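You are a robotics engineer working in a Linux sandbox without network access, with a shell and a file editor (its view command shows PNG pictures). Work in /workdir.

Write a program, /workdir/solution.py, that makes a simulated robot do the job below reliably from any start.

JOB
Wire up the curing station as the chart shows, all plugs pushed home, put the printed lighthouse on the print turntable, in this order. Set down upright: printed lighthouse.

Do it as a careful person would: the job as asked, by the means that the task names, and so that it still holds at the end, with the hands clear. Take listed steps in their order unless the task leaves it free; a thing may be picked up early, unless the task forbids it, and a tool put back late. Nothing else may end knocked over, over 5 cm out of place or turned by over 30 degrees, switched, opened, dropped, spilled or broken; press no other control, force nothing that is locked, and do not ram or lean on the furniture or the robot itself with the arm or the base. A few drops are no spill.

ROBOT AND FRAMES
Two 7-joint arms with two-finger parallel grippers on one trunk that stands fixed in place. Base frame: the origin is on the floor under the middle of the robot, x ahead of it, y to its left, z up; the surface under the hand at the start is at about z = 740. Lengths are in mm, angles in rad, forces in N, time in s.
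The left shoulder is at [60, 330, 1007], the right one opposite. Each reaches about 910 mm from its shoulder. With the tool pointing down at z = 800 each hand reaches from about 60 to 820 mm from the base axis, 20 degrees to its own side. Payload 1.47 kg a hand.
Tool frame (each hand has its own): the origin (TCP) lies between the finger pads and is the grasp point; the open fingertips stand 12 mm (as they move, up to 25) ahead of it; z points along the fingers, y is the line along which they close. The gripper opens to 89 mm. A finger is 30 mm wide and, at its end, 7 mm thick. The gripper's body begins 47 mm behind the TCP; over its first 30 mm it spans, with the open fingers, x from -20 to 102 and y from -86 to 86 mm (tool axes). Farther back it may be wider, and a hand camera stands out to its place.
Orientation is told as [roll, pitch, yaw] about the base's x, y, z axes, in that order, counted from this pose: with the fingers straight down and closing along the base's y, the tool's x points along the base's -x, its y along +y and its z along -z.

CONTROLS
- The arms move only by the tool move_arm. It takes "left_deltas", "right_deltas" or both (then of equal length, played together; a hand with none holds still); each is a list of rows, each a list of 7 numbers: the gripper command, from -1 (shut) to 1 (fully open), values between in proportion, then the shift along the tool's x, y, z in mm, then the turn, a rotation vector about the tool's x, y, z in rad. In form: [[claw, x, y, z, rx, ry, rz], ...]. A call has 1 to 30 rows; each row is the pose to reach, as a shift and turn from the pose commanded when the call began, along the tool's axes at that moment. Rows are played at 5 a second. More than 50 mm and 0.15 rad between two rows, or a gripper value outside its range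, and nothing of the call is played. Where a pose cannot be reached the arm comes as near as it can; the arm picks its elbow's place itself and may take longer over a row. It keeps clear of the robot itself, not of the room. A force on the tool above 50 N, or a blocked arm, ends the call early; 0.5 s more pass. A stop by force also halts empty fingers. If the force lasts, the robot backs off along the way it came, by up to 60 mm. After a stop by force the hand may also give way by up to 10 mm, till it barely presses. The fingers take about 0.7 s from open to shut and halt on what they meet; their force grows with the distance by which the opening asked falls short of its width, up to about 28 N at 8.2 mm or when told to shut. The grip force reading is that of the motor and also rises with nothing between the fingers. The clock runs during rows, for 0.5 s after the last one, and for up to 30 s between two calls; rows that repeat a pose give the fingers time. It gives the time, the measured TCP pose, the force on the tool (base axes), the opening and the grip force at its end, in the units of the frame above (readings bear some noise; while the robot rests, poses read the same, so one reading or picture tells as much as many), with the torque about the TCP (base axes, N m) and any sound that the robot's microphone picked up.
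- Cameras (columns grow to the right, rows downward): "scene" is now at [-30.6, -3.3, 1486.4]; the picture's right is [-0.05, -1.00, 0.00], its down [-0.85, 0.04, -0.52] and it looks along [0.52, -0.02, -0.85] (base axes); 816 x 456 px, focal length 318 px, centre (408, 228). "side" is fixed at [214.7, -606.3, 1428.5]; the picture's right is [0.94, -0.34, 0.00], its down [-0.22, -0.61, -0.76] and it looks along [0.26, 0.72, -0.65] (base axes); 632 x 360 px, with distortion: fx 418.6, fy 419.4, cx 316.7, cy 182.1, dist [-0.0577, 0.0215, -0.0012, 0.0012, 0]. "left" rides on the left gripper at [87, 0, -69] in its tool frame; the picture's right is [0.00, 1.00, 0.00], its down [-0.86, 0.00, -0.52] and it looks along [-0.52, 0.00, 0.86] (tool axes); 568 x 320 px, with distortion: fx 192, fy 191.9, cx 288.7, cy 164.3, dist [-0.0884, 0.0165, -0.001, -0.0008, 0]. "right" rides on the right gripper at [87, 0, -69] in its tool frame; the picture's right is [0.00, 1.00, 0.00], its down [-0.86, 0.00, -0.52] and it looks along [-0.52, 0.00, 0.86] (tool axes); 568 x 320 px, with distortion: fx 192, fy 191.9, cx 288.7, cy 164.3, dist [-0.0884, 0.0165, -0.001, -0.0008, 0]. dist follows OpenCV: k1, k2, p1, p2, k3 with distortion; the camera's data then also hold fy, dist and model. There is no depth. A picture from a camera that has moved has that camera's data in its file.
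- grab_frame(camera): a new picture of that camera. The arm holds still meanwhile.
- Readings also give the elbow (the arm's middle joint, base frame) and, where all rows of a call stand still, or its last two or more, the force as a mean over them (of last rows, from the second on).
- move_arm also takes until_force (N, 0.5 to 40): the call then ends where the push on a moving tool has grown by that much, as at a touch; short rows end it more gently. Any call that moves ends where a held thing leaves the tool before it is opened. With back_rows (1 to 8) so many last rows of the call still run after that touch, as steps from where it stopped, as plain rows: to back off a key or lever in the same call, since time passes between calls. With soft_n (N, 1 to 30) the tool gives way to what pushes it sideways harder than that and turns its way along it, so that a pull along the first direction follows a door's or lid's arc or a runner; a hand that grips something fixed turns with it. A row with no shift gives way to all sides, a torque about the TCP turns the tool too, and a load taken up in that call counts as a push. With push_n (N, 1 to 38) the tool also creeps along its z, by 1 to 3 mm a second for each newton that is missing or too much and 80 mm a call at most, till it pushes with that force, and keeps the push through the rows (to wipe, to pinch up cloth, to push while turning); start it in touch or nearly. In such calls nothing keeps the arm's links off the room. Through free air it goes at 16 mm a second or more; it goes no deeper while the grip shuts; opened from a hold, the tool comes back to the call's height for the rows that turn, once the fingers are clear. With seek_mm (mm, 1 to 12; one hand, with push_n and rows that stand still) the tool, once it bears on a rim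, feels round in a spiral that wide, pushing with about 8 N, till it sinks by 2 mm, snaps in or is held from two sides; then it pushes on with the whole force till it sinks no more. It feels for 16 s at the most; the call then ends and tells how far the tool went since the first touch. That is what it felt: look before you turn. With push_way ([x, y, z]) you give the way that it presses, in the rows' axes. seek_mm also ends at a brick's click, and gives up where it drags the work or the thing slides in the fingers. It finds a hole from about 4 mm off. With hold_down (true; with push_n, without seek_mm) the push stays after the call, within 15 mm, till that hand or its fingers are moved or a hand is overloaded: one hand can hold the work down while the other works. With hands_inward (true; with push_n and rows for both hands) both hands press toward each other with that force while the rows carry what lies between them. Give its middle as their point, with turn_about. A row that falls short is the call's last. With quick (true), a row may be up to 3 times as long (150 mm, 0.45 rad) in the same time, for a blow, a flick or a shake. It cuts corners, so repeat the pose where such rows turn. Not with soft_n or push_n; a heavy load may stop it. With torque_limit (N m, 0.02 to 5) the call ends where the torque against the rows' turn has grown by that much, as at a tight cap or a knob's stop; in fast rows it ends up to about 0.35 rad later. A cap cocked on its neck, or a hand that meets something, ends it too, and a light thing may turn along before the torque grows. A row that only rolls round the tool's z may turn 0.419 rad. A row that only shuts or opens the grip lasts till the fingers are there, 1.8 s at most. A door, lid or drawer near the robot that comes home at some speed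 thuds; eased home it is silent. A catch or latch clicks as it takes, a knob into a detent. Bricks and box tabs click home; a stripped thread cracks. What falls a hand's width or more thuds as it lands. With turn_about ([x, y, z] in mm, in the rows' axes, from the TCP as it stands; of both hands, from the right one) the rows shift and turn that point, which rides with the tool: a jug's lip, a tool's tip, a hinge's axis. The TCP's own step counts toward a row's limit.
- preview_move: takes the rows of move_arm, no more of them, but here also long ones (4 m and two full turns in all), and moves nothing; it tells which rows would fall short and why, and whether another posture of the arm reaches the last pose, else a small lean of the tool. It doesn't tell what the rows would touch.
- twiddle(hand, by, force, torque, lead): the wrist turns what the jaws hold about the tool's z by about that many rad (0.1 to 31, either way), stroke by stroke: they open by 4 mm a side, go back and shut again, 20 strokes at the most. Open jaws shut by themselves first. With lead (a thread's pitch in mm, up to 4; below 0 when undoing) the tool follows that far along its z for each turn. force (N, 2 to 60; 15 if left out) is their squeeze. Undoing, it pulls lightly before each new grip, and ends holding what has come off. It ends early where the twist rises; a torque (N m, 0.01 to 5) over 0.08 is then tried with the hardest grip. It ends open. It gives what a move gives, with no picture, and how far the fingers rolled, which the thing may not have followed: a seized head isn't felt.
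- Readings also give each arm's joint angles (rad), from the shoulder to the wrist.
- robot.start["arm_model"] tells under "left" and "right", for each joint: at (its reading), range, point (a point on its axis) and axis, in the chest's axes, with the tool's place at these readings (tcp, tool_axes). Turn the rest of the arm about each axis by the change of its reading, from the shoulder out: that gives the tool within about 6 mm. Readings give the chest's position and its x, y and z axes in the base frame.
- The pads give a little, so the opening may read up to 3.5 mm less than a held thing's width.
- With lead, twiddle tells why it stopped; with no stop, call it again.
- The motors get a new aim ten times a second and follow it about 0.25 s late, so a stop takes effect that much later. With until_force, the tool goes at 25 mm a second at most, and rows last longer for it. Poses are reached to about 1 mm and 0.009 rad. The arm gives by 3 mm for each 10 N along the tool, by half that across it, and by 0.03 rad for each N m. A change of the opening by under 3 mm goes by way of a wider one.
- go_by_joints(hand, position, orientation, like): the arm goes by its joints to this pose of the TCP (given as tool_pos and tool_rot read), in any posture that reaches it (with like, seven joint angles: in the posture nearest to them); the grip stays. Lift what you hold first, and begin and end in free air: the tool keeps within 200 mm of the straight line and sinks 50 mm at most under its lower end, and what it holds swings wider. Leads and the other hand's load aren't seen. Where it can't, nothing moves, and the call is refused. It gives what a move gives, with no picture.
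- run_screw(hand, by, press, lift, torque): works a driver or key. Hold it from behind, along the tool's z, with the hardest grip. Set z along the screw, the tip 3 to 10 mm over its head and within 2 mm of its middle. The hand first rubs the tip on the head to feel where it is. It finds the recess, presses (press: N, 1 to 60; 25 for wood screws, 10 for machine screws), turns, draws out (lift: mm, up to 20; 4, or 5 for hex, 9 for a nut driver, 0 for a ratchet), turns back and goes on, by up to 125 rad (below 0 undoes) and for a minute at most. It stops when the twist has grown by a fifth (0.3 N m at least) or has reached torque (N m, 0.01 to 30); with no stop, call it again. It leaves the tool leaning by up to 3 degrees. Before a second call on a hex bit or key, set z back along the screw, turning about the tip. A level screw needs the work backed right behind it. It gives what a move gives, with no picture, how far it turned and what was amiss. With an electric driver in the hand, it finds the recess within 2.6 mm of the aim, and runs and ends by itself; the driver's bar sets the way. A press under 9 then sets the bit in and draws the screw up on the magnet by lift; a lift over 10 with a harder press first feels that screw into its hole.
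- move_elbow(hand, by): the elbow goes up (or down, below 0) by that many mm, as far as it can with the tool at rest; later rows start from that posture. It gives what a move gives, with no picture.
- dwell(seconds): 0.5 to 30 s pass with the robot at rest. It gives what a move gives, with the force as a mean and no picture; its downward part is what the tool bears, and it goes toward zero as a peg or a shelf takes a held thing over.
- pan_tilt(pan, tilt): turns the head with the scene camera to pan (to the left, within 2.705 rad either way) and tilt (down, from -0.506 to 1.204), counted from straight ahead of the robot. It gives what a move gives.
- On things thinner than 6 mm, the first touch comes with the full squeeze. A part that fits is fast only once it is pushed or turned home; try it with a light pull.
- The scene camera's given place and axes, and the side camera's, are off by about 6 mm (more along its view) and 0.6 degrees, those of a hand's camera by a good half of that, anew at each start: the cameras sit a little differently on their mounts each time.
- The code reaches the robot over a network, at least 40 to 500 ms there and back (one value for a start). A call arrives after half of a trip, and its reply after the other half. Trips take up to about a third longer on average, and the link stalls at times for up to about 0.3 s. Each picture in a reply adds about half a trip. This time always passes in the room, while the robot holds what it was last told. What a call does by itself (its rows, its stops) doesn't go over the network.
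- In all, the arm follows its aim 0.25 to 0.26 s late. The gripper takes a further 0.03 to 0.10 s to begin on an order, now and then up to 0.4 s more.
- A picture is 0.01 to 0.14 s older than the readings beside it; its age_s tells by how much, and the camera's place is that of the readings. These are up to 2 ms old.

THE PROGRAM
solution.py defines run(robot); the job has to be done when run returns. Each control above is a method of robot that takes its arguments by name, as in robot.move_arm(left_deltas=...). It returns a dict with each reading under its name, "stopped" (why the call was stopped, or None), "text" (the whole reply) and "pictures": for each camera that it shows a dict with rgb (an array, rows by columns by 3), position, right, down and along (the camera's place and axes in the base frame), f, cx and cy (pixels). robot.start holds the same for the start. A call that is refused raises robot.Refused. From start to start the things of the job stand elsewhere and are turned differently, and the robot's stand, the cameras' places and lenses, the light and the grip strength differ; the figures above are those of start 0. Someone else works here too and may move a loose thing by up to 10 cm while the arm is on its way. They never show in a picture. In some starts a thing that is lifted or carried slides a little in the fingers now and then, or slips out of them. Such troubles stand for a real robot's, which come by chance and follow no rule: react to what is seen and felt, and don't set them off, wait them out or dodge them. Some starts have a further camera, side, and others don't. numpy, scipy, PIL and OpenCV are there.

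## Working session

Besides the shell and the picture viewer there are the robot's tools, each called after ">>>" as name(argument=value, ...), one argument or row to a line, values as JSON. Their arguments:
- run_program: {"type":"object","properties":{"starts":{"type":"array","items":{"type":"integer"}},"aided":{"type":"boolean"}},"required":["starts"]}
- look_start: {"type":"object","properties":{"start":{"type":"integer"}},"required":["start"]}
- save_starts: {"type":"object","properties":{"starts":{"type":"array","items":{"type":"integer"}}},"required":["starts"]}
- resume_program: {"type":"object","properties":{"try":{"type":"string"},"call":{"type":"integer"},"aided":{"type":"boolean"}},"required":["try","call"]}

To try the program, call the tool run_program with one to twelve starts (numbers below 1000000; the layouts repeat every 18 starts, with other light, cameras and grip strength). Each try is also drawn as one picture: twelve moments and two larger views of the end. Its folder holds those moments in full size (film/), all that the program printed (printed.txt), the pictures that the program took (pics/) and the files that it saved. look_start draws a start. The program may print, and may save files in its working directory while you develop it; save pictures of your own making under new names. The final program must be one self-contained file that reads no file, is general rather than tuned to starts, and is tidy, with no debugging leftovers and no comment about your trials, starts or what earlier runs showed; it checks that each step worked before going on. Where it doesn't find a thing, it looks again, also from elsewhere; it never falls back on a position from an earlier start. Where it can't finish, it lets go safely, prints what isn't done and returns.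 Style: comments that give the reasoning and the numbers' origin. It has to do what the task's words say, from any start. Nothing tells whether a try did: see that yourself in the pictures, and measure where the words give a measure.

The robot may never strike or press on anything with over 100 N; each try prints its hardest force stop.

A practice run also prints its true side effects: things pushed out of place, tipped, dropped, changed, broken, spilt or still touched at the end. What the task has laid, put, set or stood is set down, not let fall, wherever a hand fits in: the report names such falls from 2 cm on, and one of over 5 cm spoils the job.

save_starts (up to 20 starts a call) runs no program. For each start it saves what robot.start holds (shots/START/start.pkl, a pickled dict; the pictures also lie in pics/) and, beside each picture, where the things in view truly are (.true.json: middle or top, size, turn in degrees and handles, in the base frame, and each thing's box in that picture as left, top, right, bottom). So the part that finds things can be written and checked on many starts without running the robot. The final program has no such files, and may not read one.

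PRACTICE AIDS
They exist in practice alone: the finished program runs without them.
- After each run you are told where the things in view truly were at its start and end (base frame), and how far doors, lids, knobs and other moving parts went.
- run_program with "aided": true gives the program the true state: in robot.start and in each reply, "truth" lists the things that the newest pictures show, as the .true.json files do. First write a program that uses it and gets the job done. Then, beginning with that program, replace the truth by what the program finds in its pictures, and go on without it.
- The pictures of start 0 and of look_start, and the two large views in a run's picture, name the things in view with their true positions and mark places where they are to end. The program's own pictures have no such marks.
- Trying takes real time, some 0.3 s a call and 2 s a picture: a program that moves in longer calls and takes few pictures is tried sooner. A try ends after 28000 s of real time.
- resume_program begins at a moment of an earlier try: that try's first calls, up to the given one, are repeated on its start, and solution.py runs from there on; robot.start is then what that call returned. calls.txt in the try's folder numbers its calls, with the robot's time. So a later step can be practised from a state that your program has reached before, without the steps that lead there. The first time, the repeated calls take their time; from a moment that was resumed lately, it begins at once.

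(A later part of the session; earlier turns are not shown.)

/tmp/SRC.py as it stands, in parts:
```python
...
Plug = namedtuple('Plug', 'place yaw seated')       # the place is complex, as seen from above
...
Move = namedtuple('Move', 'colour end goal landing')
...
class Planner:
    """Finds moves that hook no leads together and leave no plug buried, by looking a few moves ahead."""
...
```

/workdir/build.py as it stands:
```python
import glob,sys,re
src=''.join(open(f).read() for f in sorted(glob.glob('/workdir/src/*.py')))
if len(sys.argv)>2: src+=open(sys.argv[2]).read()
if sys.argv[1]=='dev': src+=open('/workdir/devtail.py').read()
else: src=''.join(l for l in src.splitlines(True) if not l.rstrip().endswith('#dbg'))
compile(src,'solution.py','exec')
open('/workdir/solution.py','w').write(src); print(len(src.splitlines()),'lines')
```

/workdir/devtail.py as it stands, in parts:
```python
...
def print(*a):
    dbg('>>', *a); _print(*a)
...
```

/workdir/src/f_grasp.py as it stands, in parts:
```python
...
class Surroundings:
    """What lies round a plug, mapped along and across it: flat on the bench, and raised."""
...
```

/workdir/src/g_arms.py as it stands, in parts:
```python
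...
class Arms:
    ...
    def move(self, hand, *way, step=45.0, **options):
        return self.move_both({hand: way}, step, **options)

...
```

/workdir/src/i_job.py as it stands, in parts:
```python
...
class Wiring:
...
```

```bash
cd /workdir && cat src/j_tower.py; cat devtail.py; cat e6.py
```

```text
# ---------------------------------------------------------------- the lighthouse
# One haul: the hand, its grip where the lighthouse is, and its grip with the lighthouse at the goal.
Haul = namedtuple('Haul', 'hand grip end goal')


class Lighthouse:
    GALLERY = 41.0          # up its axis: the widest part over the base, 26 mm across
    OPENING, RELEASE = 40.0, 48.0       # the second leaves it room to right itself
    ASIDE = 360.0           # no lead gets farther left than this
    LANE = -245.0           # x of the bare strip behind the plugged-in leads, whose loops end at -215
    # TCP x and y of the views of the bench, its left part first, and of the turntable.
    VANTAGES = ((-175, 280), (-175, 40), (-175, -220), (-60, -100), (-230, 380), (-100, 300), (-230, -40), (-100, -300))

    def __init__(self, arms):
        self.arms = arms
        self.vantages = list(self.VANTAGES)
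        self.failed = []        # hauls
        self.hanging = False    # whether cables hang from plugs in their sockets

    def in_the_way(self, views):
        """Whether it is where a lead or a hand could sweep it over."""
        tower = find_tower(views)
        return tower is not None and tower.place[1] < self.ASIDE

    def may_snag(self, tower):
        """Whether it lies, or stands between hanging cables: a lead may then be caught with it."""
        return self.hanging and (not stands(tower) or -90.0 < tower.place[0] < 0.0)

    def find(self):
        """Looks along the bench; returns the lighthouse's frame and the view that shows it."""
        for x, y in self.vantages:
            hand = 'left' if y > 0 else 'right'
            self.arms.make_ready(hand)
            self.arms.move_alone(hand, grip_frame([x, y, 185.0]))
            view = self.arms.look(hand)
            tower = find_tower([view])
            dbg_truth(self.arms, 'lighthouse')  #dbg
            if tower is not None:
                return tower, view
        raise Trouble('the lighthouse is not in sight')

    @staticmethod
    def bare_spot(room, x, y):
        """The place near x, y with the most room around it."""
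        points = grid(np.zeros(3), AHEAD, np.arange(-290.0, -120.0, 4.0), LEFT, y + np.arange(-100.0, 100.0, 4.0))
        worth = np.interp(room(points), [0.0, 38.0, 60.0], [0.0, 57.0, 68.0])      # the open fingers need 38 mm
        score = worth - np.linalg.norm((points - [x, y, 0.0]) * [0.25, 0.8, 0], axis=2)
        return points[np.unravel_index(score.argmax(), score.shape)]

    def bearing(self, hand, place, lean):
        """The yaw for a grip; a hand that leans away from its shoulder reaches farther."""
        return np.angle(flat(place) - self.arms.shoulders[hand]) if lean > 0.2 else 0.0

    def takings(self, hand, tower):
        """Grips round the gallery, the easiest first, each with the lean at which it is set down."""
        gallery = tower.outer([self.GALLERY, 0.0, 0.0])
        if stands(tower):       # with the fingertips 13 mm up, it can slide by 30 mm and still be held
            return [(grip_frame(tower.place + (13.0 + tip_drop(lean)) * UP,
                                self.bearing(hand, gallery, lean) + SIDE[hand] * turn, lean), lean)
                    for turn in (0.0, 0.7, -0.5, 1.4) for lean in (LEAN, 0.3, 0.5)]
        # Lying, it is taken from the side of its roof and swung up to within 15 degrees.  From there it
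        # rights itself, since it tips only beyond 35.  Where there is no room for that, it is first moved lying.
        found = []
        for turn, lean, after in ((0.0, -0.8, 0.6), (np.pi, 0.5, -0.9),
                                  (0.0, LAMP_LEAN, LAMP_LEAN), (np.pi, LEAN, LEAN)):
            # The lowest part of the leaning fingertips goes under the gallery.
            offset = [FINGER_HALF_WIDTH * np.clip(lean / 0.7, -1, 1), 0, FINGER_LENGTH, 0, 0, 0]
            grip = grip_frame(gallery, tower.yaw + turn, lean).nudged(offset)
            found.append((at_height(grip, DEEP + tip_drop(lean)), after))
        return found

    def hauls(self, hand, tower, goal):
        for grip, lean in self.takings(hand, tower):
            if self.arms.stretch(hand, [tower.place, goal]).max() < 730.0 + 247.0 * np.sin(lean) or lean < 0:
                for turn in (0.0, 0.5) if lean > 0 else (1.3, 2.0):
                    end = grip_frame(np.zeros(3), self.bearing(hand, goal, lean) + SIDE[hand] * turn, lean)
                    after = end.carry(grip.relate(tower))
                    end = shifted(end, goal - after.place + TOWER_RADIUS * np.cos(after.rise) * UP)
                    yield Haul(hand, grip, end, goal)

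    def legs(self, start, end):
        """From one grip to just over the other: the way over the bench, and any way from there up to the turntable.

        It keeps low and to the bare lane, so that a fall would be short and harmless.
        """
        def leaving(grip):
            low = at_height(grip, max(grip.place[2] + 22.0, 60.0))
            if grip.place[0] < -110.0:      # nothing here is higher than a plug, and the hand has room to turn
                return [low]
            if not self.hanging:
                return [low, Frame([-130.0, *low.place[1:]], grip.axes)]
            high = at_height(grip, max(grip.place[2] + 30.0, 105.0))
            return [high, shifted(high, min(-60.0 - high.place[0], 0.0) * AHEAD),
                    Frame([-150.0, grip.place[1], 80.0], grip.axes)]

        if start.place[0] > 0.0:            # it has only to be set right on the plate
            return [raised(start, 10.0), raised(end, 10.0)], []
        way = leaving(start)
        if start.place[1] > self.ASIDE > end.place[1]:
            way.append(Frame([self.LANE, 300.0, way[-1].place[2]], start.axes))
        if end.place[0] < 0.0:
            return way + leaving(end)[::-1], []
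        return way + [Frame([self.LANE, -120.0, way[-1].place[2]], end.axes)], leaving(end)[::-1]

    def plan(self, tower, room, goal, hands):
        """The best haul that is in reach: to the goal with one of these hands, or else to a stopover.

        There it can be stood up, change hands, or be taken anew with more room around it.
        """
        tips = [[x, side * (self.OPENING / 2 + FINGER_THICKNESS), -FINGER_LENGTH]
                for x in np.linspace(-FINGER_HALF_WIDTH, FINGER_HALF_WIDTH, 3) for side in (-1, 1)]

        def drawbacks(haul):
            failures = sum(old.hand == haul.hand and norm(old.grip.axes - haul.grip.axes) < 0.5
                           and norm(old.grip.place - haul.grip.place) < 30.0 for old in self.failed)
            return (3.0 * failures + 2.5 * (not stands(haul.end.carry(haul.grip.relate(tower))))
                    + 2.0 * ramp(room(haul.grip.outer(tips)).min(), 12.0, 0.0)
                    + (haul.goal is not goal) * (0.9 + 2.0 * ramp(room(haul.goal), 35.0, 15.0)))

        # Both arms reach the bench's middle, but at first the leads lie there.
        stopovers = [self.bare_spot(room, x, y) for x, y in ((-160.0, 320.0), (self.LANE, 30.0))[self.hanging:]]
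        hauls = [haul for hand in sorted(HANDS, key=lambda hand: self.arms.stretch(hand, tower.place))
                 for place in [goal] * (hand in hands) + stopovers for haul in self.hauls(hand, tower, place)]
        for haul in sorted(hauls, key=drawbacks):
            hand, grip, end, _ = haul
            way = [raised(grip, 90.0), grip, *itertools.chain(*self.legs(grip, end)),
                   raised(end, -10.0), raised(end, 60.0)]
            dbg('   haul?', hand, grip, end, round(drawbacks(haul), 2))  #dbg
            if clears_station(grip) and clears_station(end) and self.arms.reaches(self.arms.alone(hand, way)):
                return haul
        raise Trouble('no arm can take the lighthouse where it is')

    def descend(self, hand, grip):
        touched = self.arms.move(hand, at_height(grip, self.arms.grip(hand).place[2]), grip, step=5.0, until_force=3.0)
        if touched and norm(self.arms.grip(hand).place - grip.place) > 4.5:
            raise Trouble('the hand met something beside the lighthouse')

    def pick(self, hand, tower, grip):
        """Closes the fingers round the gallery and returns the lighthouse's frame in the grip."""
        arms, held = self.arms, grip.relate(tower)
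        arms.opening[hand] = self.OPENING
        arms.move_alone(hand, at_height(grip, max(TRAVEL_Z, grip.place[2] + 55.0)))
        self.descend(hand, raised(grip, 55.0))
        for _ in range(2):      # a picture from above, and one with the fingers round it
            view = arms.look(hand)
            now = fit_tower(view, tower)
            dbg('   tower', now, round(likeness([view], 'purple', TOWER, now), 2)); dbg_truth(self.arms, 'lighthouse')  #dbg
            if likeness([view], 'purple', TOWER, now) < 0.6 or norm(now.place - tower.place) > 15.0:
                raise Trouble('the lighthouse is no longer where it was')
            tower = now
            self.descend(hand, grip_for(tower, held))
        arms.set_fingers(hand, 0.0)
        if not 17.0 < arms.gap(hand) < 31.0:
            raise Trouble('the fingers did not close on the lighthouse')
        return held

    def check_hold(self, hand, held):
        """A lighthouse that has slid or swung in the fingers shows its base out of place."""
        view, expected = self.arms.look(hand), self.arms.grip(hand).carry(held)
        now = fit_shape([view], 'purple', TOWER, expected, (10, 0, 0, 0, 0, 0), (14.0, 4.0))
        dbg('   tower in hand', expected.relate(now), round(likeness([view], 'purple', TOWER, now), 2)); dbg_truth(self.arms, 'lighthouse', hand)  #dbg
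        if likeness([view], 'purple', TOWER, now) < 0.55 or norm(now.place - expected.place) > 7.0:
            raise Trouble('the lighthouse has shifted in the fingers')

    def let_go(self, hand):
        """Lowers what is held until it touches, opens, and draws the hand up."""
        arms, here = self.arms, self.arms.grip(hand)
        try:
            if arms.opening[hand] == 0.0 and arms.gap(hand) > 10.0:
                arms.move(hand, at_height(here, FINGER_LENGTH), step=2.0, until_force=2.5)
        finally:
            arms.set_fingers(hand, self.RELEASE)
            arms.move(hand, raised(arms.grip(hand), 55.0), step=15.0)

    def convey(self, hand, held, end):
        """Takes the lighthouse that has just been gripped to over the end."""
        arms, refuge = self.arms, self.arms.grip(hand)
        low, up = self.legs(refuge, end)
        guard = {'until_force': Wiring.TENSION} if self.may_snag(refuge.carry(held)) else {}
        try:
            if arms.move(hand, *low, step=18.0, **guard):
                raise Trouble('the lighthouse is caught in a lead')
            if up:
                refuge = low[-1]
                self.check_hold(hand, held)
                arms.move(hand, *up, step=28.0)
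        except Trouble:
            if arms.gap(hand) > 10.0:       # it is not let go over plugs or boxes, but where it came from
                arms.move(hand, at_height(refuge, max(arms.grip(hand).place[2], refuge.place[2])), step=18.0)
            raise

    def carry(self, tower, haul):
        """Takes the lighthouse, sets it down by touch and makes sure that it stands at the goal."""
        arms, (hand, grip, end, goal) = self.arms, haul
        dbg('HAUL', hand, grip, end)  #dbg
        self.failed.append(haul)
        try:
            self.convey(hand, self.pick(hand, tower, grip), end)
        finally:
            self.let_go(hand)
            self.vantages.sort(key=lambda place: norm(arms.grip(hand).place[:2] + [40.0, 0.0] - place))
        view = arms.look(hand)
        now = fit_tower(view, Frame(goal, UPRIGHT))
        dbg('   tower set', now, round(likeness([view], 'purple', TOWER, now), 2)); dbg_truth(self.arms, 'lighthouse')  #dbg
        if likeness([view], 'purple', TOWER, now) < 0.7 or norm(now.place - goal) > 14.0:
            raise Trouble('the lighthouse does not stand where it was set down')
        self.failed.pop()

    def bring(self, onto_turntable):
        """Stands the lighthouse on the turntable, or else aside, where no lead can sweep it over.

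        If it had fallen, it is only stood up and False is returned: a plug may have been pulled meanwhile.
        """
        fallen = False
        for _ in range(10 if onto_turntable else 4):
            try:
                tower, view = self.find()
                there = norm(tower.place - TURNTABLE) < 14.0 if onto_turntable else tower.place[1] > self.ASIDE
                if there and stands(tower):
                    return True
                room, goal, hands = room_in(view), None, ()
                if onto_turntable and self.may_snag(tower):
                    fallen = True
                elif fallen:
                    return False
                elif onto_turntable:        # the turntable is on the right arm's side
                    self.arms.stretch_out('right')
                    goal, hands = TURNTABLE, ['right']
                elif stands(tower):
                    goal, hands = self.bare_spot(room, -200.0, self.ASIDE + 28.0), HANDS
                haul = self.plan(tower, room, goal, hands)
                self.carry(tower, haul)
                if haul.goal is goal:
                    return True
            except SETBACKS as trouble:
                print(f'Trying anew: {trouble}.')
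        raise Trouble('the lighthouse could not be moved')


# ---------------------------------------------------------------- the whole
def run(robot):
    arms, wiring = Arms(robot), None
    try:
        wiring, lighthouse = Wiring(arms, get_bearings(arms)), Lighthouse(arms)
        for _ in range(4):
            wiring.run(lighthouse)
            if lighthouse.bring(onto_turntable=True):
                break
        else:
            raise Trouble('the lighthouse keeps falling')
        print('Done: all plugs are home, and the lighthouse stands on the turntable.')
    except SETBACKS as trouble:
        undone = wiring.missing() if wiring else ['the wiring']
        print(f'Giving up: {trouble}. Not done: {", ".join(undone + ["the lighthouse"])}.')
    for hand in HANDS:
        with contextlib.suppress(Trouble):
            arms.move_alone(hand, arms.parked(hand))



# ================= development only
import pickle as _pickle, time as _time, traceback as _tb
Frame.__repr__ = lambda f: '(%.1f %.1f %.1f y%.0f r%.0f)' % (*f.place, np.degrees(f.yaw), np.degrees(f.rise))
Wiring.ROUNDS = 28
STATE = {'truth': None, 'lines': []}
def dbg(*a):
    line = ' '.join(str(x) for x in a)
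    STATE['lines'].append(line)
    if STATE.get('live'):
        with open('dbg.txt', 'a') as f: f.write(line + '\n')
def dbg_move(arms, ways, options):
    r = arms.reading
    h = list(ways)[0]
    dbg('     #%d t%.0f' % (STATE.get('calls', 0), r['clock']), h[0], 'to', ways[h][-1], '->', arms.grip(h), 'F', r[h + '_wrist_force'], 'gap', r[h + '_finger_gap'],
        {k: v for k, v in options.items() if k != 'push_way'} or '', (r['stopped'] or '')[:75].replace('the force on the tool changed by as much as was ask', 'TOUCH'),
        {k: v for k, v in r.items() if not k.startswith(('left_', 'right_', 'chest', 'head', 'text', 'truth', 'pictures', 'clock', 'stopped', 'left joints', 'right joints', 'stops'))} or '')
def true_frame(t):
    s = STATE['station']
    if 'plug' in t['name']:
        return s.relate(Frame(t['centre'], euler(0, np.radians(t['tilt'] - 90), np.radians(t['yaw'] + 90))))
    return s.relate(Frame(t['centre'], euler(0, np.radians(t['tilt'] - 90), np.radians(t['yaw']))))
def dbg_truth(arms, what='plug', hand=None):
    if not STATE['truth']: return
    STATE.setdefault('station', arms.station['right'])
    out = []
    for t in STATE['truth']:
        if what in t['name'] and 'lead' not in t['name'] and ('plug' in t['name'] or what == 'lighthouse'):
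            f = true_frame(t)
            if hand:
                f = arms.grip(hand).relate(f)
                if norm(f.place) > 50: continue
            out.append(t['name'][0] + repr(f))
    dbg('      TRUE', *out)
def _short(m): return m.colour[0] + 'LR'[m.end] + ('' if m.goal.seated else '(%d,%d)' % (m.goal.place.real, m.goal.place.imag)) + ('^(%d,%d)' % (m.landing.place.real, m.landing.place.imag) if m.landing else '')
def dbg_plan(beam):
    for total, spent, moves, _ in beam[:1]: dbg('   plan %.1f' % total, *map(_short, moves))
def dbg_survey(arms, survey):
    dbg('SURVEY filled', sorted(survey.filled), 'under', {a[0] + b[0]: [int(s) for s in m] for (a, b), m in survey.below.items() if m.size}); dbg_truth(arms)
    STATE.setdefault('surveys', []).append(dict(call=STATE.get('calls'), courses=survey.courses, below={k: (m,) for k, m in survey.below.items()},
        plugs={c: [(p.place, p.axes) for p in ps] for c, ps in survey.plugs.items()}, filled=survey.filled, sockets=survey.sockets,
        station={h: (f.place, f.axes) for h, f in arms.station.items()}, mount=arms.mount))
    _pickle.dump(STATE['surveys'], open('surveys.pkl', 'wb'))
def dbg_step(step, planner, survey):
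    m = step.move; cost, after = planner.after(planner.start, m)
    dbg('STEP', step.hand, _short(m), step.plug, 'cost %.1f+%.1f' % (cost, step.cost), 'covered', survey.covered_at(m.colour).round(), 'BACKWARDS' * step.backwards)
    STATE['surveys'][-1].update(move=_short(m), colour=m.colour, foretold=after.lays[m.colour].course, full=tuple(m[:2]) + (tuple(m.goal), m.landing and tuple(m.landing)))
    _pickle.dump(STATE['surveys'], open('surveys.pkl', 'wb'))
class _Proxy:
    def __init__(s, robot):
        s._r = robot; s.start = robot.start; s.Refused = robot.Refused; s.log = [('start', {}, robot.start)]
    def save(s):
        slim = [(n, kw, {k: ({c: {a: b for a, b in q.items() if a != 'rgb'} for c, q in v.items()} if k == 'pictures' else v) for k, v in r.items()}) for n, kw, r in s.log]
        _pickle.dump(slim, open('calls.pkl', 'wb'))
    def __getattr__(s, name):
        def call(**kw):
            STATE['calls'] = STATE.get('calls', 0) + 1
            r = getattr(s._r, name)(**kw)
            if name == 'grab_frame':
                old = STATE['truth'] if s.log[-1][0] == 'grab_frame' and STATE['truth'] else []
                STATE['truth'] = r.get('truth') and r['truth'] + [t for t in old if all(t['name'] != u['name'] or t.get('centre') != u.get('centre') for u in r['truth'])]
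                dbg('     #%d PIC' % STATE['calls'], kw['camera'])
            s.log.append((name, kw, r))
            if name == 'grab_frame' or STATE['calls'] % 10 == 0 or 'cannot go on' in str(r.get('stopped')): s.save()
            return r
        return call
_run, _print = run, print
def print(*a):
    dbg('>>', *a); _print(*a)
def run(robot):
    STATE['live'] = True
    p = _Proxy(robot); t0 = _time.process_time(); w0 = _time.time()
    try:
        _run(p)
    except Exception:
        dbg(_tb.format_exc()); _print(_tb.format_exc()[-900:])
    finally:
        _print('cpu %.0f s, wall %s +%.0f' % (_time.process_time() - t0, _time.strftime('%M:%S', _time.gmtime(w0)), _time.time() - w0))
        p.save()

# experiment: second ends are first laid askew near the boxes; at the end two plugs are drawn out as if jammed
_whole = run
def run(robot):
    rng = np.random.default_rng(int(abs(robot.start['left_tool_pos'][0]) * 10))
    choose, moves, check = Wiring.choose, Planner.moves, Wiring.check_seats
    done, drawn = set(), []
    def rigged(W, survey, planner):
        Wiring.ROUNDS = 44
        for colour, lay in planner.start.lays.items():
            if len(lay.loose) == 1 and colour not in done and len(done) < 3:
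                done.add(colour); end = lay.loose[0]; at = lay.plugs[1 - end].place.imag
                side = 1 if at > 0 else -1
                spots = [Plug(complex(rng.uniform(-95, -55), np.clip(at + (1 - 2 * end) * rng.uniform(50, 170), -290, 290)), -side * rng.uniform(1.0, 1.7), False) for _ in range(4)]
                Planner.moves = lambda p, l, c, e: ([Move(c, e, s, None) for s in spots] if (c, e) == (colour, end) else [])
                Planner.DEPTH = 1
                try:
                    step = choose(W, survey, planner); print('RIGGED', colour, np.round(step.move.goal.place), round(np.degrees(step.move.goal.yaw)), step.hand, step.backwards); return step
                except Trouble as t: print('no rig', t)
                finally: Planner.moves = moves; Planner.DEPTH = 3
        return choose(W, survey, planner)
    def checked(W):
        if not drawn:
            y = rng.choice(PORT_Y + (-290.0,)); drawn.append(y); W.pushes[y] = 2; W.push_again(y); return False
        return check(W)
    Wiring.choose, Wiring.check_seats = rigged, checked
    Wiring.ROUNDS = 36
    _whole(robot)
```

```bash
cd /workdir && grep -c BACKWARDS runs/*/dbg.txt | grep -v ':0'; cat runs/035_start6/printed.txt; grep -n -B12 -A8 "fell short" runs/035_start6/dbg.txt | cut -c1-260 | head -80
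```

```text
RIGGED green (-94-99j) 76 left False
no rig no plug can be taken as things are seen from here
RIGGED blue (-93+124j) 89 left False
Drawing the jammed green plug out.
Trying anew: an arm fell short of its goal.
Done: all plugs are home, and the lighthouse stands on the turntable.
cpu 64 s, wall 15:33 +1321
815-     #470 PIC left
816-   tower [((-192.7 384.4 0.0 y0 r90), 0.87)]
817-      TRUE p(-194.6 385.2 29.7 y-45 r90)
818-     #471 t847 r to (-303.9 -314.7 309.7 y-0 r-0) -> (-303.4 -315.1 309.4 y0 r-0) F [0.6, -0.5, 0.3] gap 0.0   
819-   POSTURE right [0.161, 0.258, 0.82, 1.66, -0.194, 1.307, -2.126] None
820-   haul? right (-192.7 384.4 39.3 y0 r7) (42.5 -170.0 115.3 y0 r7) 0.0
821-   preview every row is in reach
822-HAUL right (-192.7 384.4 39.3 y0 r7) (42.5 -170.0 115.3 y0 r7)
823-     #474 t852 r to (-192.7 384.4 140.0 y0 r7) -> (-197.6 377.8 145.5 y0 r6) F [0.3, 0.9, 1.0] gap 39.7   {'right hand out of reach, approached as far as the arm can': 'row 6 (row 6: the arm is stretched; short by 8.0 mm and 0.0 rad)'}
824-     #475 t852 r to (-192.7 384.4 94.3 y0 r7) -> (-198.2 379.1 143.7 y0 r7) F [-0.7, -0.3, 0.0] gap 39.7 {'until_force': 3.0}  {'right hand out of reach, approached as far as the arm can': 'row 1 (row 1: the arm is stretched; short by 4.0 mm and 0.0 rad)'}
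825-     #476 t853 r to (-198.2 379.1 143.7 y0 r7) -> (-198.0 378.9 143.6 y0 r7) F [0.5, 0.8, -0.2] gap 47.7   
826-     #477 t854 r to (-198.0 378.9 198.6 y0 r7) -> (-197.9 377.6 151.8 y0 r7) F [0.5, 0.2, 0.2] gap 47.7   {'right hand out of reach, approached as far as the arm can': 'row 1 (row 1: the arm is stretched; short by 7.0 mm and 0.0 rad)'}
827:>> Trying anew: an arm fell short of its goal.
828-   PARK
829-     #478 t858 r to (-303.9 -314.7 309.7 y-0 r-0) -> (-304.1 -317.1 310.8 y-0 r-0) F [-0.1, 0.7, 0.2] gap 47.7   
830-     #479 t860 l to (-230.0 380.0 185.0 y0 r0) -> (-229.6 380.0 186.7 y0 r-0) F [-0.2, -0.2, 0.4] gap 0.0   
831-     #480 PIC left
832-   tower [((-192.9 384.1 -0.0 y0 r90), 0.87)]
833-      TRUE p(-194.6 385.2 29.7 y-45 r90)
834-     #481 t862 r to (-303.9 -314.7 309.7 y-0 r-0) -> (-303.8 -314.2 309.6 y0 r0) F [-1.0, 0.0, -0.8] gap 47.7   
835-   POSTURE right [0.164, 0.262, 0.817, 1.653, -0.197, 1.316, -2.128] None
```

```bash
cd /workdir && sed -n 835,900p runs/035_start6/dbg.txt | cut -c1-240; grep -h "^HAUL right" runs/0[2-3]*/dbg.txt | awk '{print $3,$4,$7}' | sort | uniq -c | sort -k3 -n | tail -40
```

```text
   POSTURE right [0.164, 0.262, 0.817, 1.653, -0.197, 1.316, -2.128] None
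   haul? right (-192.9 384.1 41.0 y59 r17) (42.5 -170.0 117.0 y7 r17) 0.0
   preview every row is in reach
HAUL right (-192.9 384.1 41.0 y59 r17) (42.5 -170.0 117.0 y7 r17)
     #484 t869 r to (-192.9 384.1 140.0 y59 r17) -> (-191.8 385.0 141.1 y59 r17) F [0.5, -0.6, -0.9] gap 39.9   
     #485 t872 r to (-192.9 384.1 96.0 y59 r17) -> (-191.9 383.0 95.8 y59 r17) F [0.1, -0.4, -0.3] gap 39.9 {'until_force': 3.0}  
     #486 PIC right
   tower (-193.7 385.7 -0.0 y0 r90) 0.87
      TRUE p(-194.6 385.2 29.7 y-45 r90)
     #487 t875 r to (-193.7 385.7 41.0 y59 r17) -> (-195.7 386.4 41.5 y58 r17) F [0.7, 0.5, 0.1] gap 39.9 {'until_force': 3.0}  
     #488 PIC right
   tower (-194.0 384.6 -0.0 y0 r90) 0.89
      TRUE p(-194.6 385.2 29.7 y-45 r90)
     #489 t876 r to (-194.0 384.6 41.0 y59 r17) -> (-193.5 384.5 41.4 y59 r17) F [0.8, -0.1, -0.6] gap 39.9 {'until_force': 3.0}  
     #490 t877 r to (-193.5 384.5 41.4 y59 r17) -> (-193.6 384.6 41.6 y59 r17) F [-0.4, -0.3, -0.1] gap 26.5   
     #491 t884 r to (-245.0 -85.0 63.6 y11 r17) -> (-244.6 -84.1 61.2 y11 r17) F [-0.8, 0.4, -0.6] gap 26.5   
     #492 t885 r to (-245.0 -120.0 63.6 y7 r17) -> (-244.9 -120.4 61.5 y7 r17) F [0.2, 0.3, -0.9] gap 26.5   
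     #493 PIC right
   tower in hand (-0.2 0.0 -0.0 y-0 r0) 0.92
      TRUE p(-3.4 0.6 -11.3 y-0 r73)
     #494 t889 r to (42.5 -170.0 147.0 y7 r17) -> (42.6 -171.3 145.9 y7 r17) F [0.4, 0.6, 0.3] gap 26.5   
     #495 t893 r to (42.6 -171.3 86.3 y7 r17) -> (42.4 -170.6 117.7 y7 r17) F [0.0, 0.3, 0.0] gap 26.5 {'until_force': 2.5} stopped in row 16 (right hand): the force on the tool changed by as much as 
     #496 t894 r to (42.4 -170.6 117.7 y7 r17) -> (42.4 -170.6 117.6 y7 r17) F [0.0, 0.3, 0.3] gap 48.2   
     #497 t896 r to (42.4 -170.6 172.6 y7 r17) -> (42.2 -170.6 174.0 y7 r17) F [-1.3, -0.5, 0.3] gap 48.2   
     #498 PIC right
   tower set (42.7 -170.4 76.0 y0 r90) 0.86
      TRUE p(42.1 -169.9 105.7 y-135 r90)
>> Done: all plugs are home, and the lighthouse stands on the turntable.
     #499 t899 l to (-303.3 483.5 309.1 y0 r0) -> (-303.4 483.2 308.7 y-0 r0) F [0.3, 0.2, -0.3] gap 0.0   
     #500 t900 r to (-303.9 -314.7 309.7 y-0 r-0) -> (-303.8 -315.4 309.9 y0 r-0) F [0.5, 0.2, -0.9] gap 48.2   
      1 (-195.5 384.9 r29)
      1 (-193.9 385.0 r7)
      1 (-194.6 385.0 r29)
      1 (-197.0 385.0 r17)
      1 (-193.3 385.1 r17)
      1 (-225.3 385.1 r7)
      1 (-196.0 385.2 r29)
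      1 (-196.2 385.4 r29)
      1 (-197.3 385.4 r29)
      1 (-189.4 385.5 r7)
      1 (-192.6 385.6 r7)
      1 (-198.0 385.7 r29)
      1 (-192.6 385.9 r17)
      1 (-201.3 386.4 r29)
      1 (-198.7 386.5 r29)
      1 (-198.9 387.1 r17)
      1 (-199.4 387.6 r29)
      1 (-185.5 387.7 r29)
      1 (-199.8 387.8 r17)
      1 (-190.2 388.0 r29)
      1 (-197.7 388.0 r7)
      1 (-197.9 388.2 r29)
      1 (-198.0 388.2 r29)
      1 (-198.6 388.4 r17)
      1 (-198.2 388.8 r17)
      1 (-198.7 388.8 r29)
      1 (-200.3 389.1 r17)
      1 (-189.1 389.3 r29)
      1 (-201.5 389.3 r17)
      1 (-199.3 389.5 r17)
      1 (-199.4 389.6 r7)
      1 (-243.7 390.0 r29)
      1 (-167.7 391.5 r7)
      1 (-250.1 392.6 r29)
      1 (-160.3 399.1 r29)
      1 (-160.4 400.3 r29)
      1 (-257.7 405.4 r7)
      1 (-271.0 406.0 r17)
      1 (-253.5 416.1 r17)
      1 (-263.0 423.7 r29)
```

```bash
cd /workdir && cat > e7.py <<'EOF'

# experiment: second ends are first laid askew, then taken backwards
_whole = run
def run(robot):
    rng = np.random.default_rng(int(abs(robot.start['left_tool_pos'][0]) * 10))
    choose, moves, grasp = Wiring.choose, Planner.moves, Surroundings.grasp
    done, pending = set(), []
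    def rigged(W, survey, planner):
        if pending:
            colour, end = pending.pop()
            Planner.moves = lambda p, l, c, e: (moves(p, l, c, e) if (c, e) == (colour, end) else [])
            Surroundings.grasp = lambda s, lean, backwards=False: grasp(s, lean, backwards)._replace(**({} if backwards else {'cost': np.inf}))
            try:
                step = choose(W, survey, planner); print('FORCED', colour, step.plug, step.hand, step.backwards, round(step.cost, 1))
                if np.isfinite(step.cost): return step
            except Trouble as t: print('no backwards', t)
            finally: Planner.moves = moves; Surroundings.grasp = grasp
        for colour, lay in planner.start.lays.items():
            if len(lay.loose) == 1 and colour not in done and len(done) < 2:
                done.add(colour); end = lay.loose[0]; at = lay.plugs[1 - end].place.imag
                side = 1 if at > 0 else -1
                spots = [Plug(complex(rng.uniform(-120, -70), np.clip(at + (1 - 2 * end) * rng.uniform(50, 170), -290, 290)), -side * rng.uniform(1.4, 2.2), False) for _ in range(6)]
                Planner.moves = lambda p, l, c, e: ([Move(c, e, s, None) for s in spots] if (c, e) == (colour, end) else [])
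                Planner.DEPTH = 1
                try:
                    step = choose(W, survey, planner); print('RIGGED', colour, np.round(step.move.goal.place), round(np.degrees(step.move.goal.yaw)), step.hand, step.backwards); pending.append((colour, end)); return step
                except Trouble as t: print('no rig', t)
                finally: Planner.moves = moves; Planner.DEPTH = 3
        return choose(W, survey, planner)
    Wiring.choose = rigged
    Wiring.ROUNDS = 36
    _whole(robot)
EOF
python3 build.py dev e7.py
```

```text
2130 lines
```

>>> run_program(
  starts=[1,4,6,9],
  aided=true,
)

```text
start 1: the program ran to its end; ended at 1101 s after 546 calls; force stops 0; side effects: none; picture: runs/036_start1/film.png
truly, at the start (base frame, mm): red lead middle [423.0, 17.0, 744.0]; red plug middle [514.0, 78.0, 747.0], turned -57.0 degrees; red plug middle [549.0, 23.0, 747.0], turned -57.0 degrees; green lead middle [379.0, -183.0, 743.0]; green plug middle [500.0, -179.0, 747.0], turned -104.0 degrees; green plug middle [484.0, -243.0, 747.0], turned -104.0 degrees; blue lead middle [287.0, 150.0, 743.0]; blue plug middle [397.0, 198.0, 747.0], turned -82.0 degrees; blue plug middle [406.0, 133.0, 747.0], turned -82.0 degrees; yellow lead middle [364.0, -1.0, 743.0]; yellow plug middle [483.0, -20.0, 747.0], turned -115.0 degrees; yellow plug middle [455.0, -80.0, 747.0], turned -115.0 degrees; printed lighthouse middle [501.0, 272.0, 770.0], turned -73.0 degrees; print turntable top [626.0, -205.0, 816.0], turned -90.0 degrees; short mould wall middle [415.0, -495.0, 773.0], turned -90.0 degrees; long mould wall middle [461.0, -495.0, 773.0], turned -90.0 degrees
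truly, at the end (base frame, mm): red lead middle [473.0, 160.0, 754.0]; red plug middle [569.0, 255.0, 776.0], turned -90.0 degrees; red plug middle [569.0, 34.0, 776.0], turned -90.0 degrees; green lead middle [463.0, -106.0, 756.0]; green plug middle [569.0, -12.0, 776.0], turned -90.0 degrees; green plug middle [569.0, -205.0, 776.0], turned -90.0 degrees; blue lead middle [463.0, 36.0, 758.0]; blue plug middle [569.0, 135.0, 776.0], turned -90.0 degrees; blue plug middle [568.0, -58.0, 776.0], turned -90.0 degrees; yellow lead middle [467.0, -213.0, 757.0]; yellow plug middle [569.0, -104.0, 776.0], turned -90.0 degrees; yellow plug middle [569.0, -325.0, 776.0], turned -90.0 degrees; printed lighthouse middle [625.0, -204.0, 846.0], turned 166.0 degrees; print turntable top [626.0, -205.0, 816.0], turned -90.0 degrees; enamel pot middle [328.0, 430.0, 761.0], turned -90.0 degrees; short mould wall middle [369.0, -495.0, 773.0], turned -90.0 degrees
RIGGED red (-97+221j) -86 right False
no backwards no plug can be taken as things are seen from here
RIGGED green (-101-105j) -105 right False
FORCED green (-100.0 -105.8 6.9 y-59 r1) left True 4.1
Pushing the red plug home again.
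Pushing the red plug home again.
Pushing the green plug home again.
Done: all plugs are home, and the lighthouse stands on the turntable.
cpu 63 s, wall 52:09 +2137

start 4: the program ran to its end; ended at 959 s after 493 calls; force stops 0; side effects: none; picture: runs/036_start4/film.png
truly, at the start (base frame, mm): red lead middle [311.0, 103.0, 743.0]; red plug middle [430.0, 80.0, 747.0], turned -117.0 degrees; red plug middle [400.0, 21.0, 747.0], turned -117.0 degrees; green lead middle [346.0, -203.0, 743.0]; green plug middle [449.0, -141.0, 747.0], turned -75.0 degrees; green plug middle [466.0, -205.0, 747.0], turned -75.0 degrees; blue lead middle [388.0, 303.0, 743.0]; blue plug middle [503.0, 267.0, 747.0], turned -123.0 degrees; blue plug middle [467.0, 212.0, 747.0], turned -123.0 degrees; yellow lead middle [348.0, 6.0, 743.0]; yellow plug middle [469.0, -21.0, 747.0], turned -126.0 degrees; yellow plug middle [430.0, -74.0, 747.0], turned -126.0 degrees; printed lighthouse middle [380.0, 169.0, 770.0], turned -149.0 degrees; print turntable top [576.0, -155.0, 816.0], turned -90.0 degrees; long mould wall middle [457.0, -445.0, 773.0], turned -90.0 degrees; long mould wall middle [411.0, -445.0, 773.0], turned -90.0 degrees
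truly, at the end (base frame, mm): red lead middle [417.0, 195.0, 757.0]; red plug middle [519.0, 305.0, 777.0], turned -90.0 degrees; red plug middle [519.0, 84.0, 776.0], turned -90.0 degrees; green lead middle [413.0, -57.0, 757.0]; green plug middle [519.0, 38.0, 776.0], turned -90.0 degrees; green plug middle [519.0, -155.0, 776.0], turned -90.0 degrees; blue lead middle [413.0, 87.0, 758.0]; blue plug middle [518.0, 185.0, 777.0], turned -90.0 degrees; blue plug middle [519.0, -8.0, 776.0], turned -90.0 degrees; yellow lead middle [418.0, -170.0, 757.0]; yellow plug middle [519.0, -54.0, 776.0], turned -90.0 degrees; yellow plug middle [519.0, -275.0, 776.0], turned -90.0 degrees; printed lighthouse middle [576.0, -154.0, 846.0], turned -117.0 degrees; print turntable top [576.0, -155.0, 816.0], turned -90.0 degrees; short mould wall middle [319.0, -445.0, 773.0], turned -90.0 degrees; short mould wall middle [365.0, -445.0, 773.0], turned -90.0 degrees
RIGGED red (-117+141j) -93 right False
no backwards no plug can be taken as things are seen from here
RIGGED blue (-101+35j) 86 left False
FORCED blue (-101.9 40.3 8.3 y56 r0) right True 8.2
Pushing the red plug home again.
Done: all plugs are home, and the lighthouse stands on the turntable.
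cpu 53 s, wall 52:09 +1896

start 6: the program ran to its end; ended at 821 s after 450 calls; force stops 0; side effects: none; picture: runs/036_start6/film.png
truly, at the start (base frame, mm): red lead middle [464.0, 31.0, 748.0]; red plug middle [584.0, 8.0, 747.0], turned -120.0 degrees; red plug middle [550.0, -49.0, 747.0], turned -120.0 degrees; green lead middle [381.0, -331.0, 743.0]; green plug middle [488.0, -274.0, 747.0], turned -78.0 degrees; green plug middle [502.0, -339.0, 747.0], turned -78.0 degrees; blue lead middle [365.0, 49.0, 743.0]; blue plug middle [483.0, 76.0, 747.0], turned -93.0 degrees; blue plug middle [479.0, 10.0, 747.0], turned -93.0 degrees; yellow lead middle [411.0, -106.0, 743.0]; yellow plug middle [531.0, -97.0, 747.0], turned -101.0 degrees; yellow plug middle [518.0, -161.0, 747.0], turned -101.0 degrees; printed lighthouse middle [462.0, 244.0, 770.0], turned -30.0 degrees; print turntable top [676.0, -255.0, 816.0], turned -90.0 degrees
truly, at the end (base frame, mm): red lead middle [516.0, 90.0, 759.0]; red plug middle [619.0, 205.0, 776.0], turned -90.0 degrees; red plug middle [619.0, -16.0, 776.0], turned -90.0 degrees; green lead middle [513.0, -160.0, 756.0]; green plug middle [619.0, -62.0, 776.0], turned -90.0 degrees; green plug middle [619.0, -255.0, 776.0], turned -90.0 degrees; blue lead middle [513.0, -13.0, 758.0]; blue plug middle [619.0, 85.0, 776.0], turned -90.0 degrees; blue plug middle [619.0, -108.0, 776.0], turned -90.0 degrees; yellow lead middle [517.0, -263.0, 758.0]; yellow plug middle [619.0, -154.0, 776.0], turned -90.0 degrees; yellow plug middle [619.0, -375.0, 776.0], turned -90.0 degrees; printed lighthouse middle [675.0, -256.0, 846.0], turned -29.0 degrees; print turntable top [676.0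, -255.0, 816.0], turned -90.0 degrees; enamel pot middle [378.0, 380.0, 761.0], turned -90.0 degrees; enamel pot middle [373.0, 460.0, 761.0], turned -90.0 degrees
RIGGED green (-120-42j) 86 left False
FORCED green (-118.0 -39.0 7.1 y60 r2) right True 4.1
no rig no plug can be taken as things are seen from here
Done: all plugs are home, and the lighthouse stands on the turntable.
cpu 56 s, wall 52:11 +1235

start 9: the program ran to its end; ended at 981 s after 494 calls; force stops 0; side effects: none; picture: runs/036_start9/film.png
truly, at the start (base frame, mm): red lead middle [259.0, 121.0, 743.0]; red plug middle [373.0, 161.0, 747.0], turned -86.0 degrees; red plug middle [377.0, 95.0, 747.0], turned -86.0 degrees; green lead middle [294.0, -128.0, 743.0]; green plug middle [413.0, -106.0, 747.0], turned -96.0 degrees; green plug middle [406.0, -172.0, 747.0], turned -96.0 degrees; blue lead middle [329.0, 296.0, 743.0]; blue plug middle [449.0, 284.0, 747.0], turned -112.0 degrees; blue plug middle [424.0, 222.0, 747.0], turned -112.0 degrees; yellow lead middle [309.0, -35.0, 743.0]; yellow plug middle [405.0, 38.0, 747.0], turned -68.0 degrees; yellow plug middle [429.0, -23.0, 747.0], turned -68.0 degrees; printed lighthouse middle [369.0, 384.0, 770.0], turned -177.0 degrees; print turntable top [576.0, -105.0, 816.0], turned -90.0 degrees; red tape gun middle [462.0, 549.0, 769.0], turned 10.0 degrees; enamel pot middle [278.0, 530.0, 761.0], turned -90.0 degrees
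truly, at the end (base frame, mm): red lead middle [416.0, 242.0, 758.0]; red plug middle [519.0, 355.0, 776.0], turned -90.0 degrees; red plug middle [519.0, 134.0, 776.0], turned -90.0 degrees; green lead middle [413.0, -6.0, 757.0]; green plug middle [519.0, 88.0, 776.0], turned -90.0 degrees; green plug middle [519.0, -105.0, 776.0], turned -90.0 degrees; blue lead middle [413.0, 138.0, 758.0]; blue plug middle [518.0, 235.0, 777.0], turned -90.0 degrees; blue plug middle [519.0, 42.0, 776.0], turned -90.0 degrees; yellow lead middle [417.0, -116.0, 756.0]; yellow plug middle [518.0, -4.0, 776.0], turned -90.0 degrees; yellow plug middle [519.0, -225.0, 776.0], turned -90.0 degrees; printed lighthouse middle [574.0, -103.0, 846.0], turned -177.0 degrees; print turntable top [576.0, -105.0, 816.0], turned -90.0 degrees; short mould wall middle [319.0, -395.0, 773.0], turned -90.0 degrees; short mould wall middle [365.0, -395.0, 773.0], turned -90.0 degrees
RIGGED green (-106-134j) -90 right False
Trying anew: the fingers did not close on the green plug alone.
FORCED green (-254.5 -82.4 9.2 y-108 r-6) left True 7.9
RIGGED yellow (-114-123j) 102 left False
FORCED yellow (-115.5 -121.6 7.5 y62 r-0) right True 4.1
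Done: all plugs are home, and the lighthouse stands on the turntable.
cpu 59 s, wall 52:09 +1919
```

```bash
cd /workdir && grep -n -E "seat |Pushing|home (True|False)|^STEP|SEEK|>>" runs/036_start1/dbg.txt | cut -c1-200; echo; grep -n -E "seat |Pushing|home (True|False)|^STEP|SEEK|>>" runs/036_start4/dbg.txt | cut -c1-200
```

```text
103:STEP right yR(-235,-310)^(-235,-210) (-128.5 -45.1 7.4 y-25 r2) cost 3.7+0.1 covered [11.] 
153:STEP left bR(-235,110)^(-235,210) (-177.1 167.6 7.2 y7 r2) cost 2.4+0.1 covered [] 
203:STEP left rR^(-120,150) (-33.9 57.5 7.3 y32 r2) cost 1.8+0.1 covered [] 
233:   home True depth 1.1
255:>> RIGGED red (-97+221j) -86 right False
256:STEP right rL(-97,221) (-121.9 180.4 7.6 y48 r1) cost 2.0+0.8 covered [] 
296:>> no backwards no plug can be taken as things are seen from here
308:STEP right gL (-83.3 -144.9 7.2 y-15 r1) cost 1.0+0.1 covered [] 
330:   SEEK from 3.8
345:   home True depth 2.0
366:>> RIGGED green (-101-105j) -105 right False
367:STEP right gR(-100,-105) (-100.3 -200.8 6.7 y-53 r1) cost 1.3+0.1 covered [] 
406:>> FORCED green (-100.0 -105.8 6.9 y-59 r1) left True 4.1
407:STEP left gR(-75,-60) (-100.0 -105.8 6.9 y-59 r1) cost 1.5+4.1 covered [] BACKWARDS
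452:STEP right gR (-74.1 -60.8 6.6 y-40 r1) cost 1.0+0.1 covered [] 
483:   home True depth 0.6
508:STEP right bR^(-235,60) (-229.9 111.3 7.5 y4 r-2) cost 1.8+0.1 covered [] 
539:   home True depth 0.5
563:STEP right yL^(-120,-300) (-238.0 -215.5 6.6 y25 r-0) cost 1.8+0.2 covered [] 
595:   home True depth 0.8
620:STEP right yR (-133.8 -291.9 6.3 y-56 r2) cost 1.0+0.1 covered [] 
650:   home True depth 0.5
670:STEP left rL (-79.7 203.8 11.7 y-50 r-9) cost 1.8+1.6 covered [] 
704:   home True depth 1.6
722:STEP left bL (-249.8 90.6 6.7 y90 r4) cost 1.0+0.1 covered [] 
752:   home True depth 0.7
768:   seat red 290.0 out 2.15 (-16.1 289.8 35.8 y1 r0) 0.92
769:   seat blue 170.0 out 0.48 (-14.5 169.8 35.8 y-1 r0) 0.94
774:   seat red 69.0 out 1.02 (-15.0 69.0 35.8 y0 r0) 0.94
775:   seat green 23.0 out 0.63 (-14.6 22.9 35.8 y-0 r0) 0.95
779:   seat blue -23.0 out 0.23 (-14.2 -23.0 35.8 y-0 r0) 0.96
780:   seat yellow -69.0 out 0.52 (-14.5 -69.1 35.8 y0 r0) 0.93
785:   seat green -170.0 out 1.02 (-15.0 -170.0 35.8 y-0 r0) 0.95
786:   seat yellow -290.0 out 0.61 (-14.6 -290.2 35.8 y-0 r0) 0.93
789:   seat red 290.0 out 1.99 (-16.0 289.5 35.8 y-0 r0) 0.89
793:>> Pushing the red plug home again.
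820:   seat red 290.0 out 1.21 (-15.2 289.8 35.8 y1 r0) 0.92
821:   seat blue 170.0 out 0.15 (-14.1 169.5 35.8 y-0 r0) 0.94
826:   seat red 69.0 out 1.4 (-15.4 68.9 35.8 y-0 r0) 0.95
827:   seat green 23.0 out 1.36 (-15.4 22.9 35.8 y-0 r0) 0.94
831:   seat blue -23.0 out 0.09 (-14.1 -23.1 35.8 y-0 r0) 0.96
832:   seat yellow -69.0 out 0.13 (-14.1 -69.2 35.8 y0 r0) 0.94
837:   seat green -170.0 out 0.95 (-14.9 -170.0 35.8 y-1 r0) 0.94
838:   seat yellow -290.0 out 0.36 (-14.4 -290.3 35.8 y-0 r0) 0.94
841:   seat red 69.0 out 2.08 (-16.1 68.9 35.8 y-1 r0) 0.93
845:>> Pushing the red plug home again.
855:   seat green 23.0 out 1.65 (-15.7 23.0 35.8 y0 r0) 0.95
859:>> Pushing the green plug home again.
883:   seat red 290.0 out 1.35 (-15.3 289.9 35.8 y1 r0) 0.92
884:   seat blue 170.0 out 0.39 (-14.4 170.0 35.8 y-0 r0) 0.94
889:   seat red 69.0 out 1.03 (-15.0 69.0 35.8 y0 r0) 0.94
890:   seat green 23.0 out 0.92 (-14.9 23.0 35.8 y-0 r0) 0.95
894:   seat blue -23.0 out 0.37 (-14.4 -23.1 35.8 y-0 r0) 0.96
895:   seat yellow -69.0 out 0.27 (-14.3 -69.1 35.8 y0 r0) 0.94
900:   seat green -170.0 out 0.95 (-14.9 -169.9 35.8 y-0 r0) 0.95
901:   seat yellow -290.0 out 0.37 (-14.4 -290.4 35.8 y-0 r0) 0.93
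938:>> Done: all plugs are home, and the lighthouse stands on the turntable.

95:STEP right yL(-235,-20)^(-235,-120) (-64.6 -35.4 7.3 y-37 r2) cost 2.4+0.1 covered [] 
151:STEP left rR^(-165,150) (-133.3 6.1 7.4 y-27 r1) cost 1.8+0.1 covered [] 
184:   home True depth 0.8
206:>> RIGGED red (-117+141j) -93 right False
207:STEP right rL(-116,140) (-169.4 172.8 8.1 y55 r1) cost 2.6+1.2 covered [] 
253:>> no backwards no plug can be taken as things are seen from here
265:STEP left bR^(-235,30) (-66.8 196.5 7.9 y-32 r-0) cost 2.0+1.0 covered [] 
299:   home True depth 0.3
321:>> RIGGED blue (-101+35j) 86 left False
322:STEP left bL(-100,35) (-248.0 64.0 9.0 y79 r-0) cost 1.7+0.1 covered [] 
366:>> FORCED blue (-101.9 40.3 8.3 y56 r0) right True 8.2
367:STEP right bL(-165,30) (-101.9 40.3 8.3 y56 r0) cost 2.8+8.2 covered [] BACKWARDS
412:STEP left rL (-66.6 142.6 8.2 y-34 r-4) cost 1.0+0.1 covered [] 
439:   SEEK from 11.7
451:   home True depth 3.5
457:   seat red 290.0 out 0.27 (-14.3 290.2 35.8 y-0 r0) 0.92
461:>> Pushing the red plug home again.
497:STEP left bL (-165.1 32.2 8.1 y83 r1) cost 1.0+0.9 covered [] 
519:   SEEK from 4.0
531:   home True depth 1.4
555:STEP right gL (-83.6 -155.9 7.2 y15 r1) cost 1.0+0.1 covered [] 
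584:   home True depth 0.7
607:STEP right gR (-74.7 -202.2 7.1 y-46 r2) cost 1.0+0.1 covered [] 
639:   home True depth 1.0
660:STEP right yL (-231.7 -18.3 7.4 y-9 r2) cost 1.2+0.1 covered [] 
691:   home True depth 0.3
711:STEP right yR (-222.4 -158.4 6.4 y-91 r0) cost 1.0+0.1 covered [] 
739:   home True depth 1.2
755:   seat red 290.0 out -0.18 (-13.8 290.5 35.8 y-1 r0) 0.93
756:   seat blue 170.0 out -0.78 (-13.2 169.3 35.8 y1 r0) 0.94
761:   seat red 69.0 out 0.54 (-14.5 68.9 35.8 y-0 r0) 0.95
762:   seat green 23.0 out 0.57 (-14.6 22.6 35.8 y0 r0) 0.94
766:   seat blue -23.0 out 0.18 (-14.2 -23.0 35.8 y0 r0) 0.95
767:   seat yellow -69.0 out 0.5 (-14.5 -68.9 35.8 y0 r0) 0.95
772:   seat green -170.0 out 1.2 (-15.2 -169.7 35.8 y-0 r0) 0.94
773:   seat yellow -290.0 out 1.21 (-15.2 -290.0 35.8 y-1 r0) 0.93
830:>> Done: all plugs are home, and the lighthouse stands on the turntable.
```

```bash
cd /workdir && python3 build.py final && awk 'length>120' solution.py | wc -l; grep -n -E "dbg|open\(|pickle|truth|STATE" solution.py; python3 -m pyflakes solution.py 2>&1 | head
```

```text
1989 lines
0
python3.13: No module named pyflakes
```

```bash
cd /workdir && cp solution.py old/solution_final_037.py && rm -rf old/src_037 && cp -r src old/src_037 && md5sum solution.py
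```

```text
2878d6b23a0612a7906ad98d9265bb8e  solution.py
```

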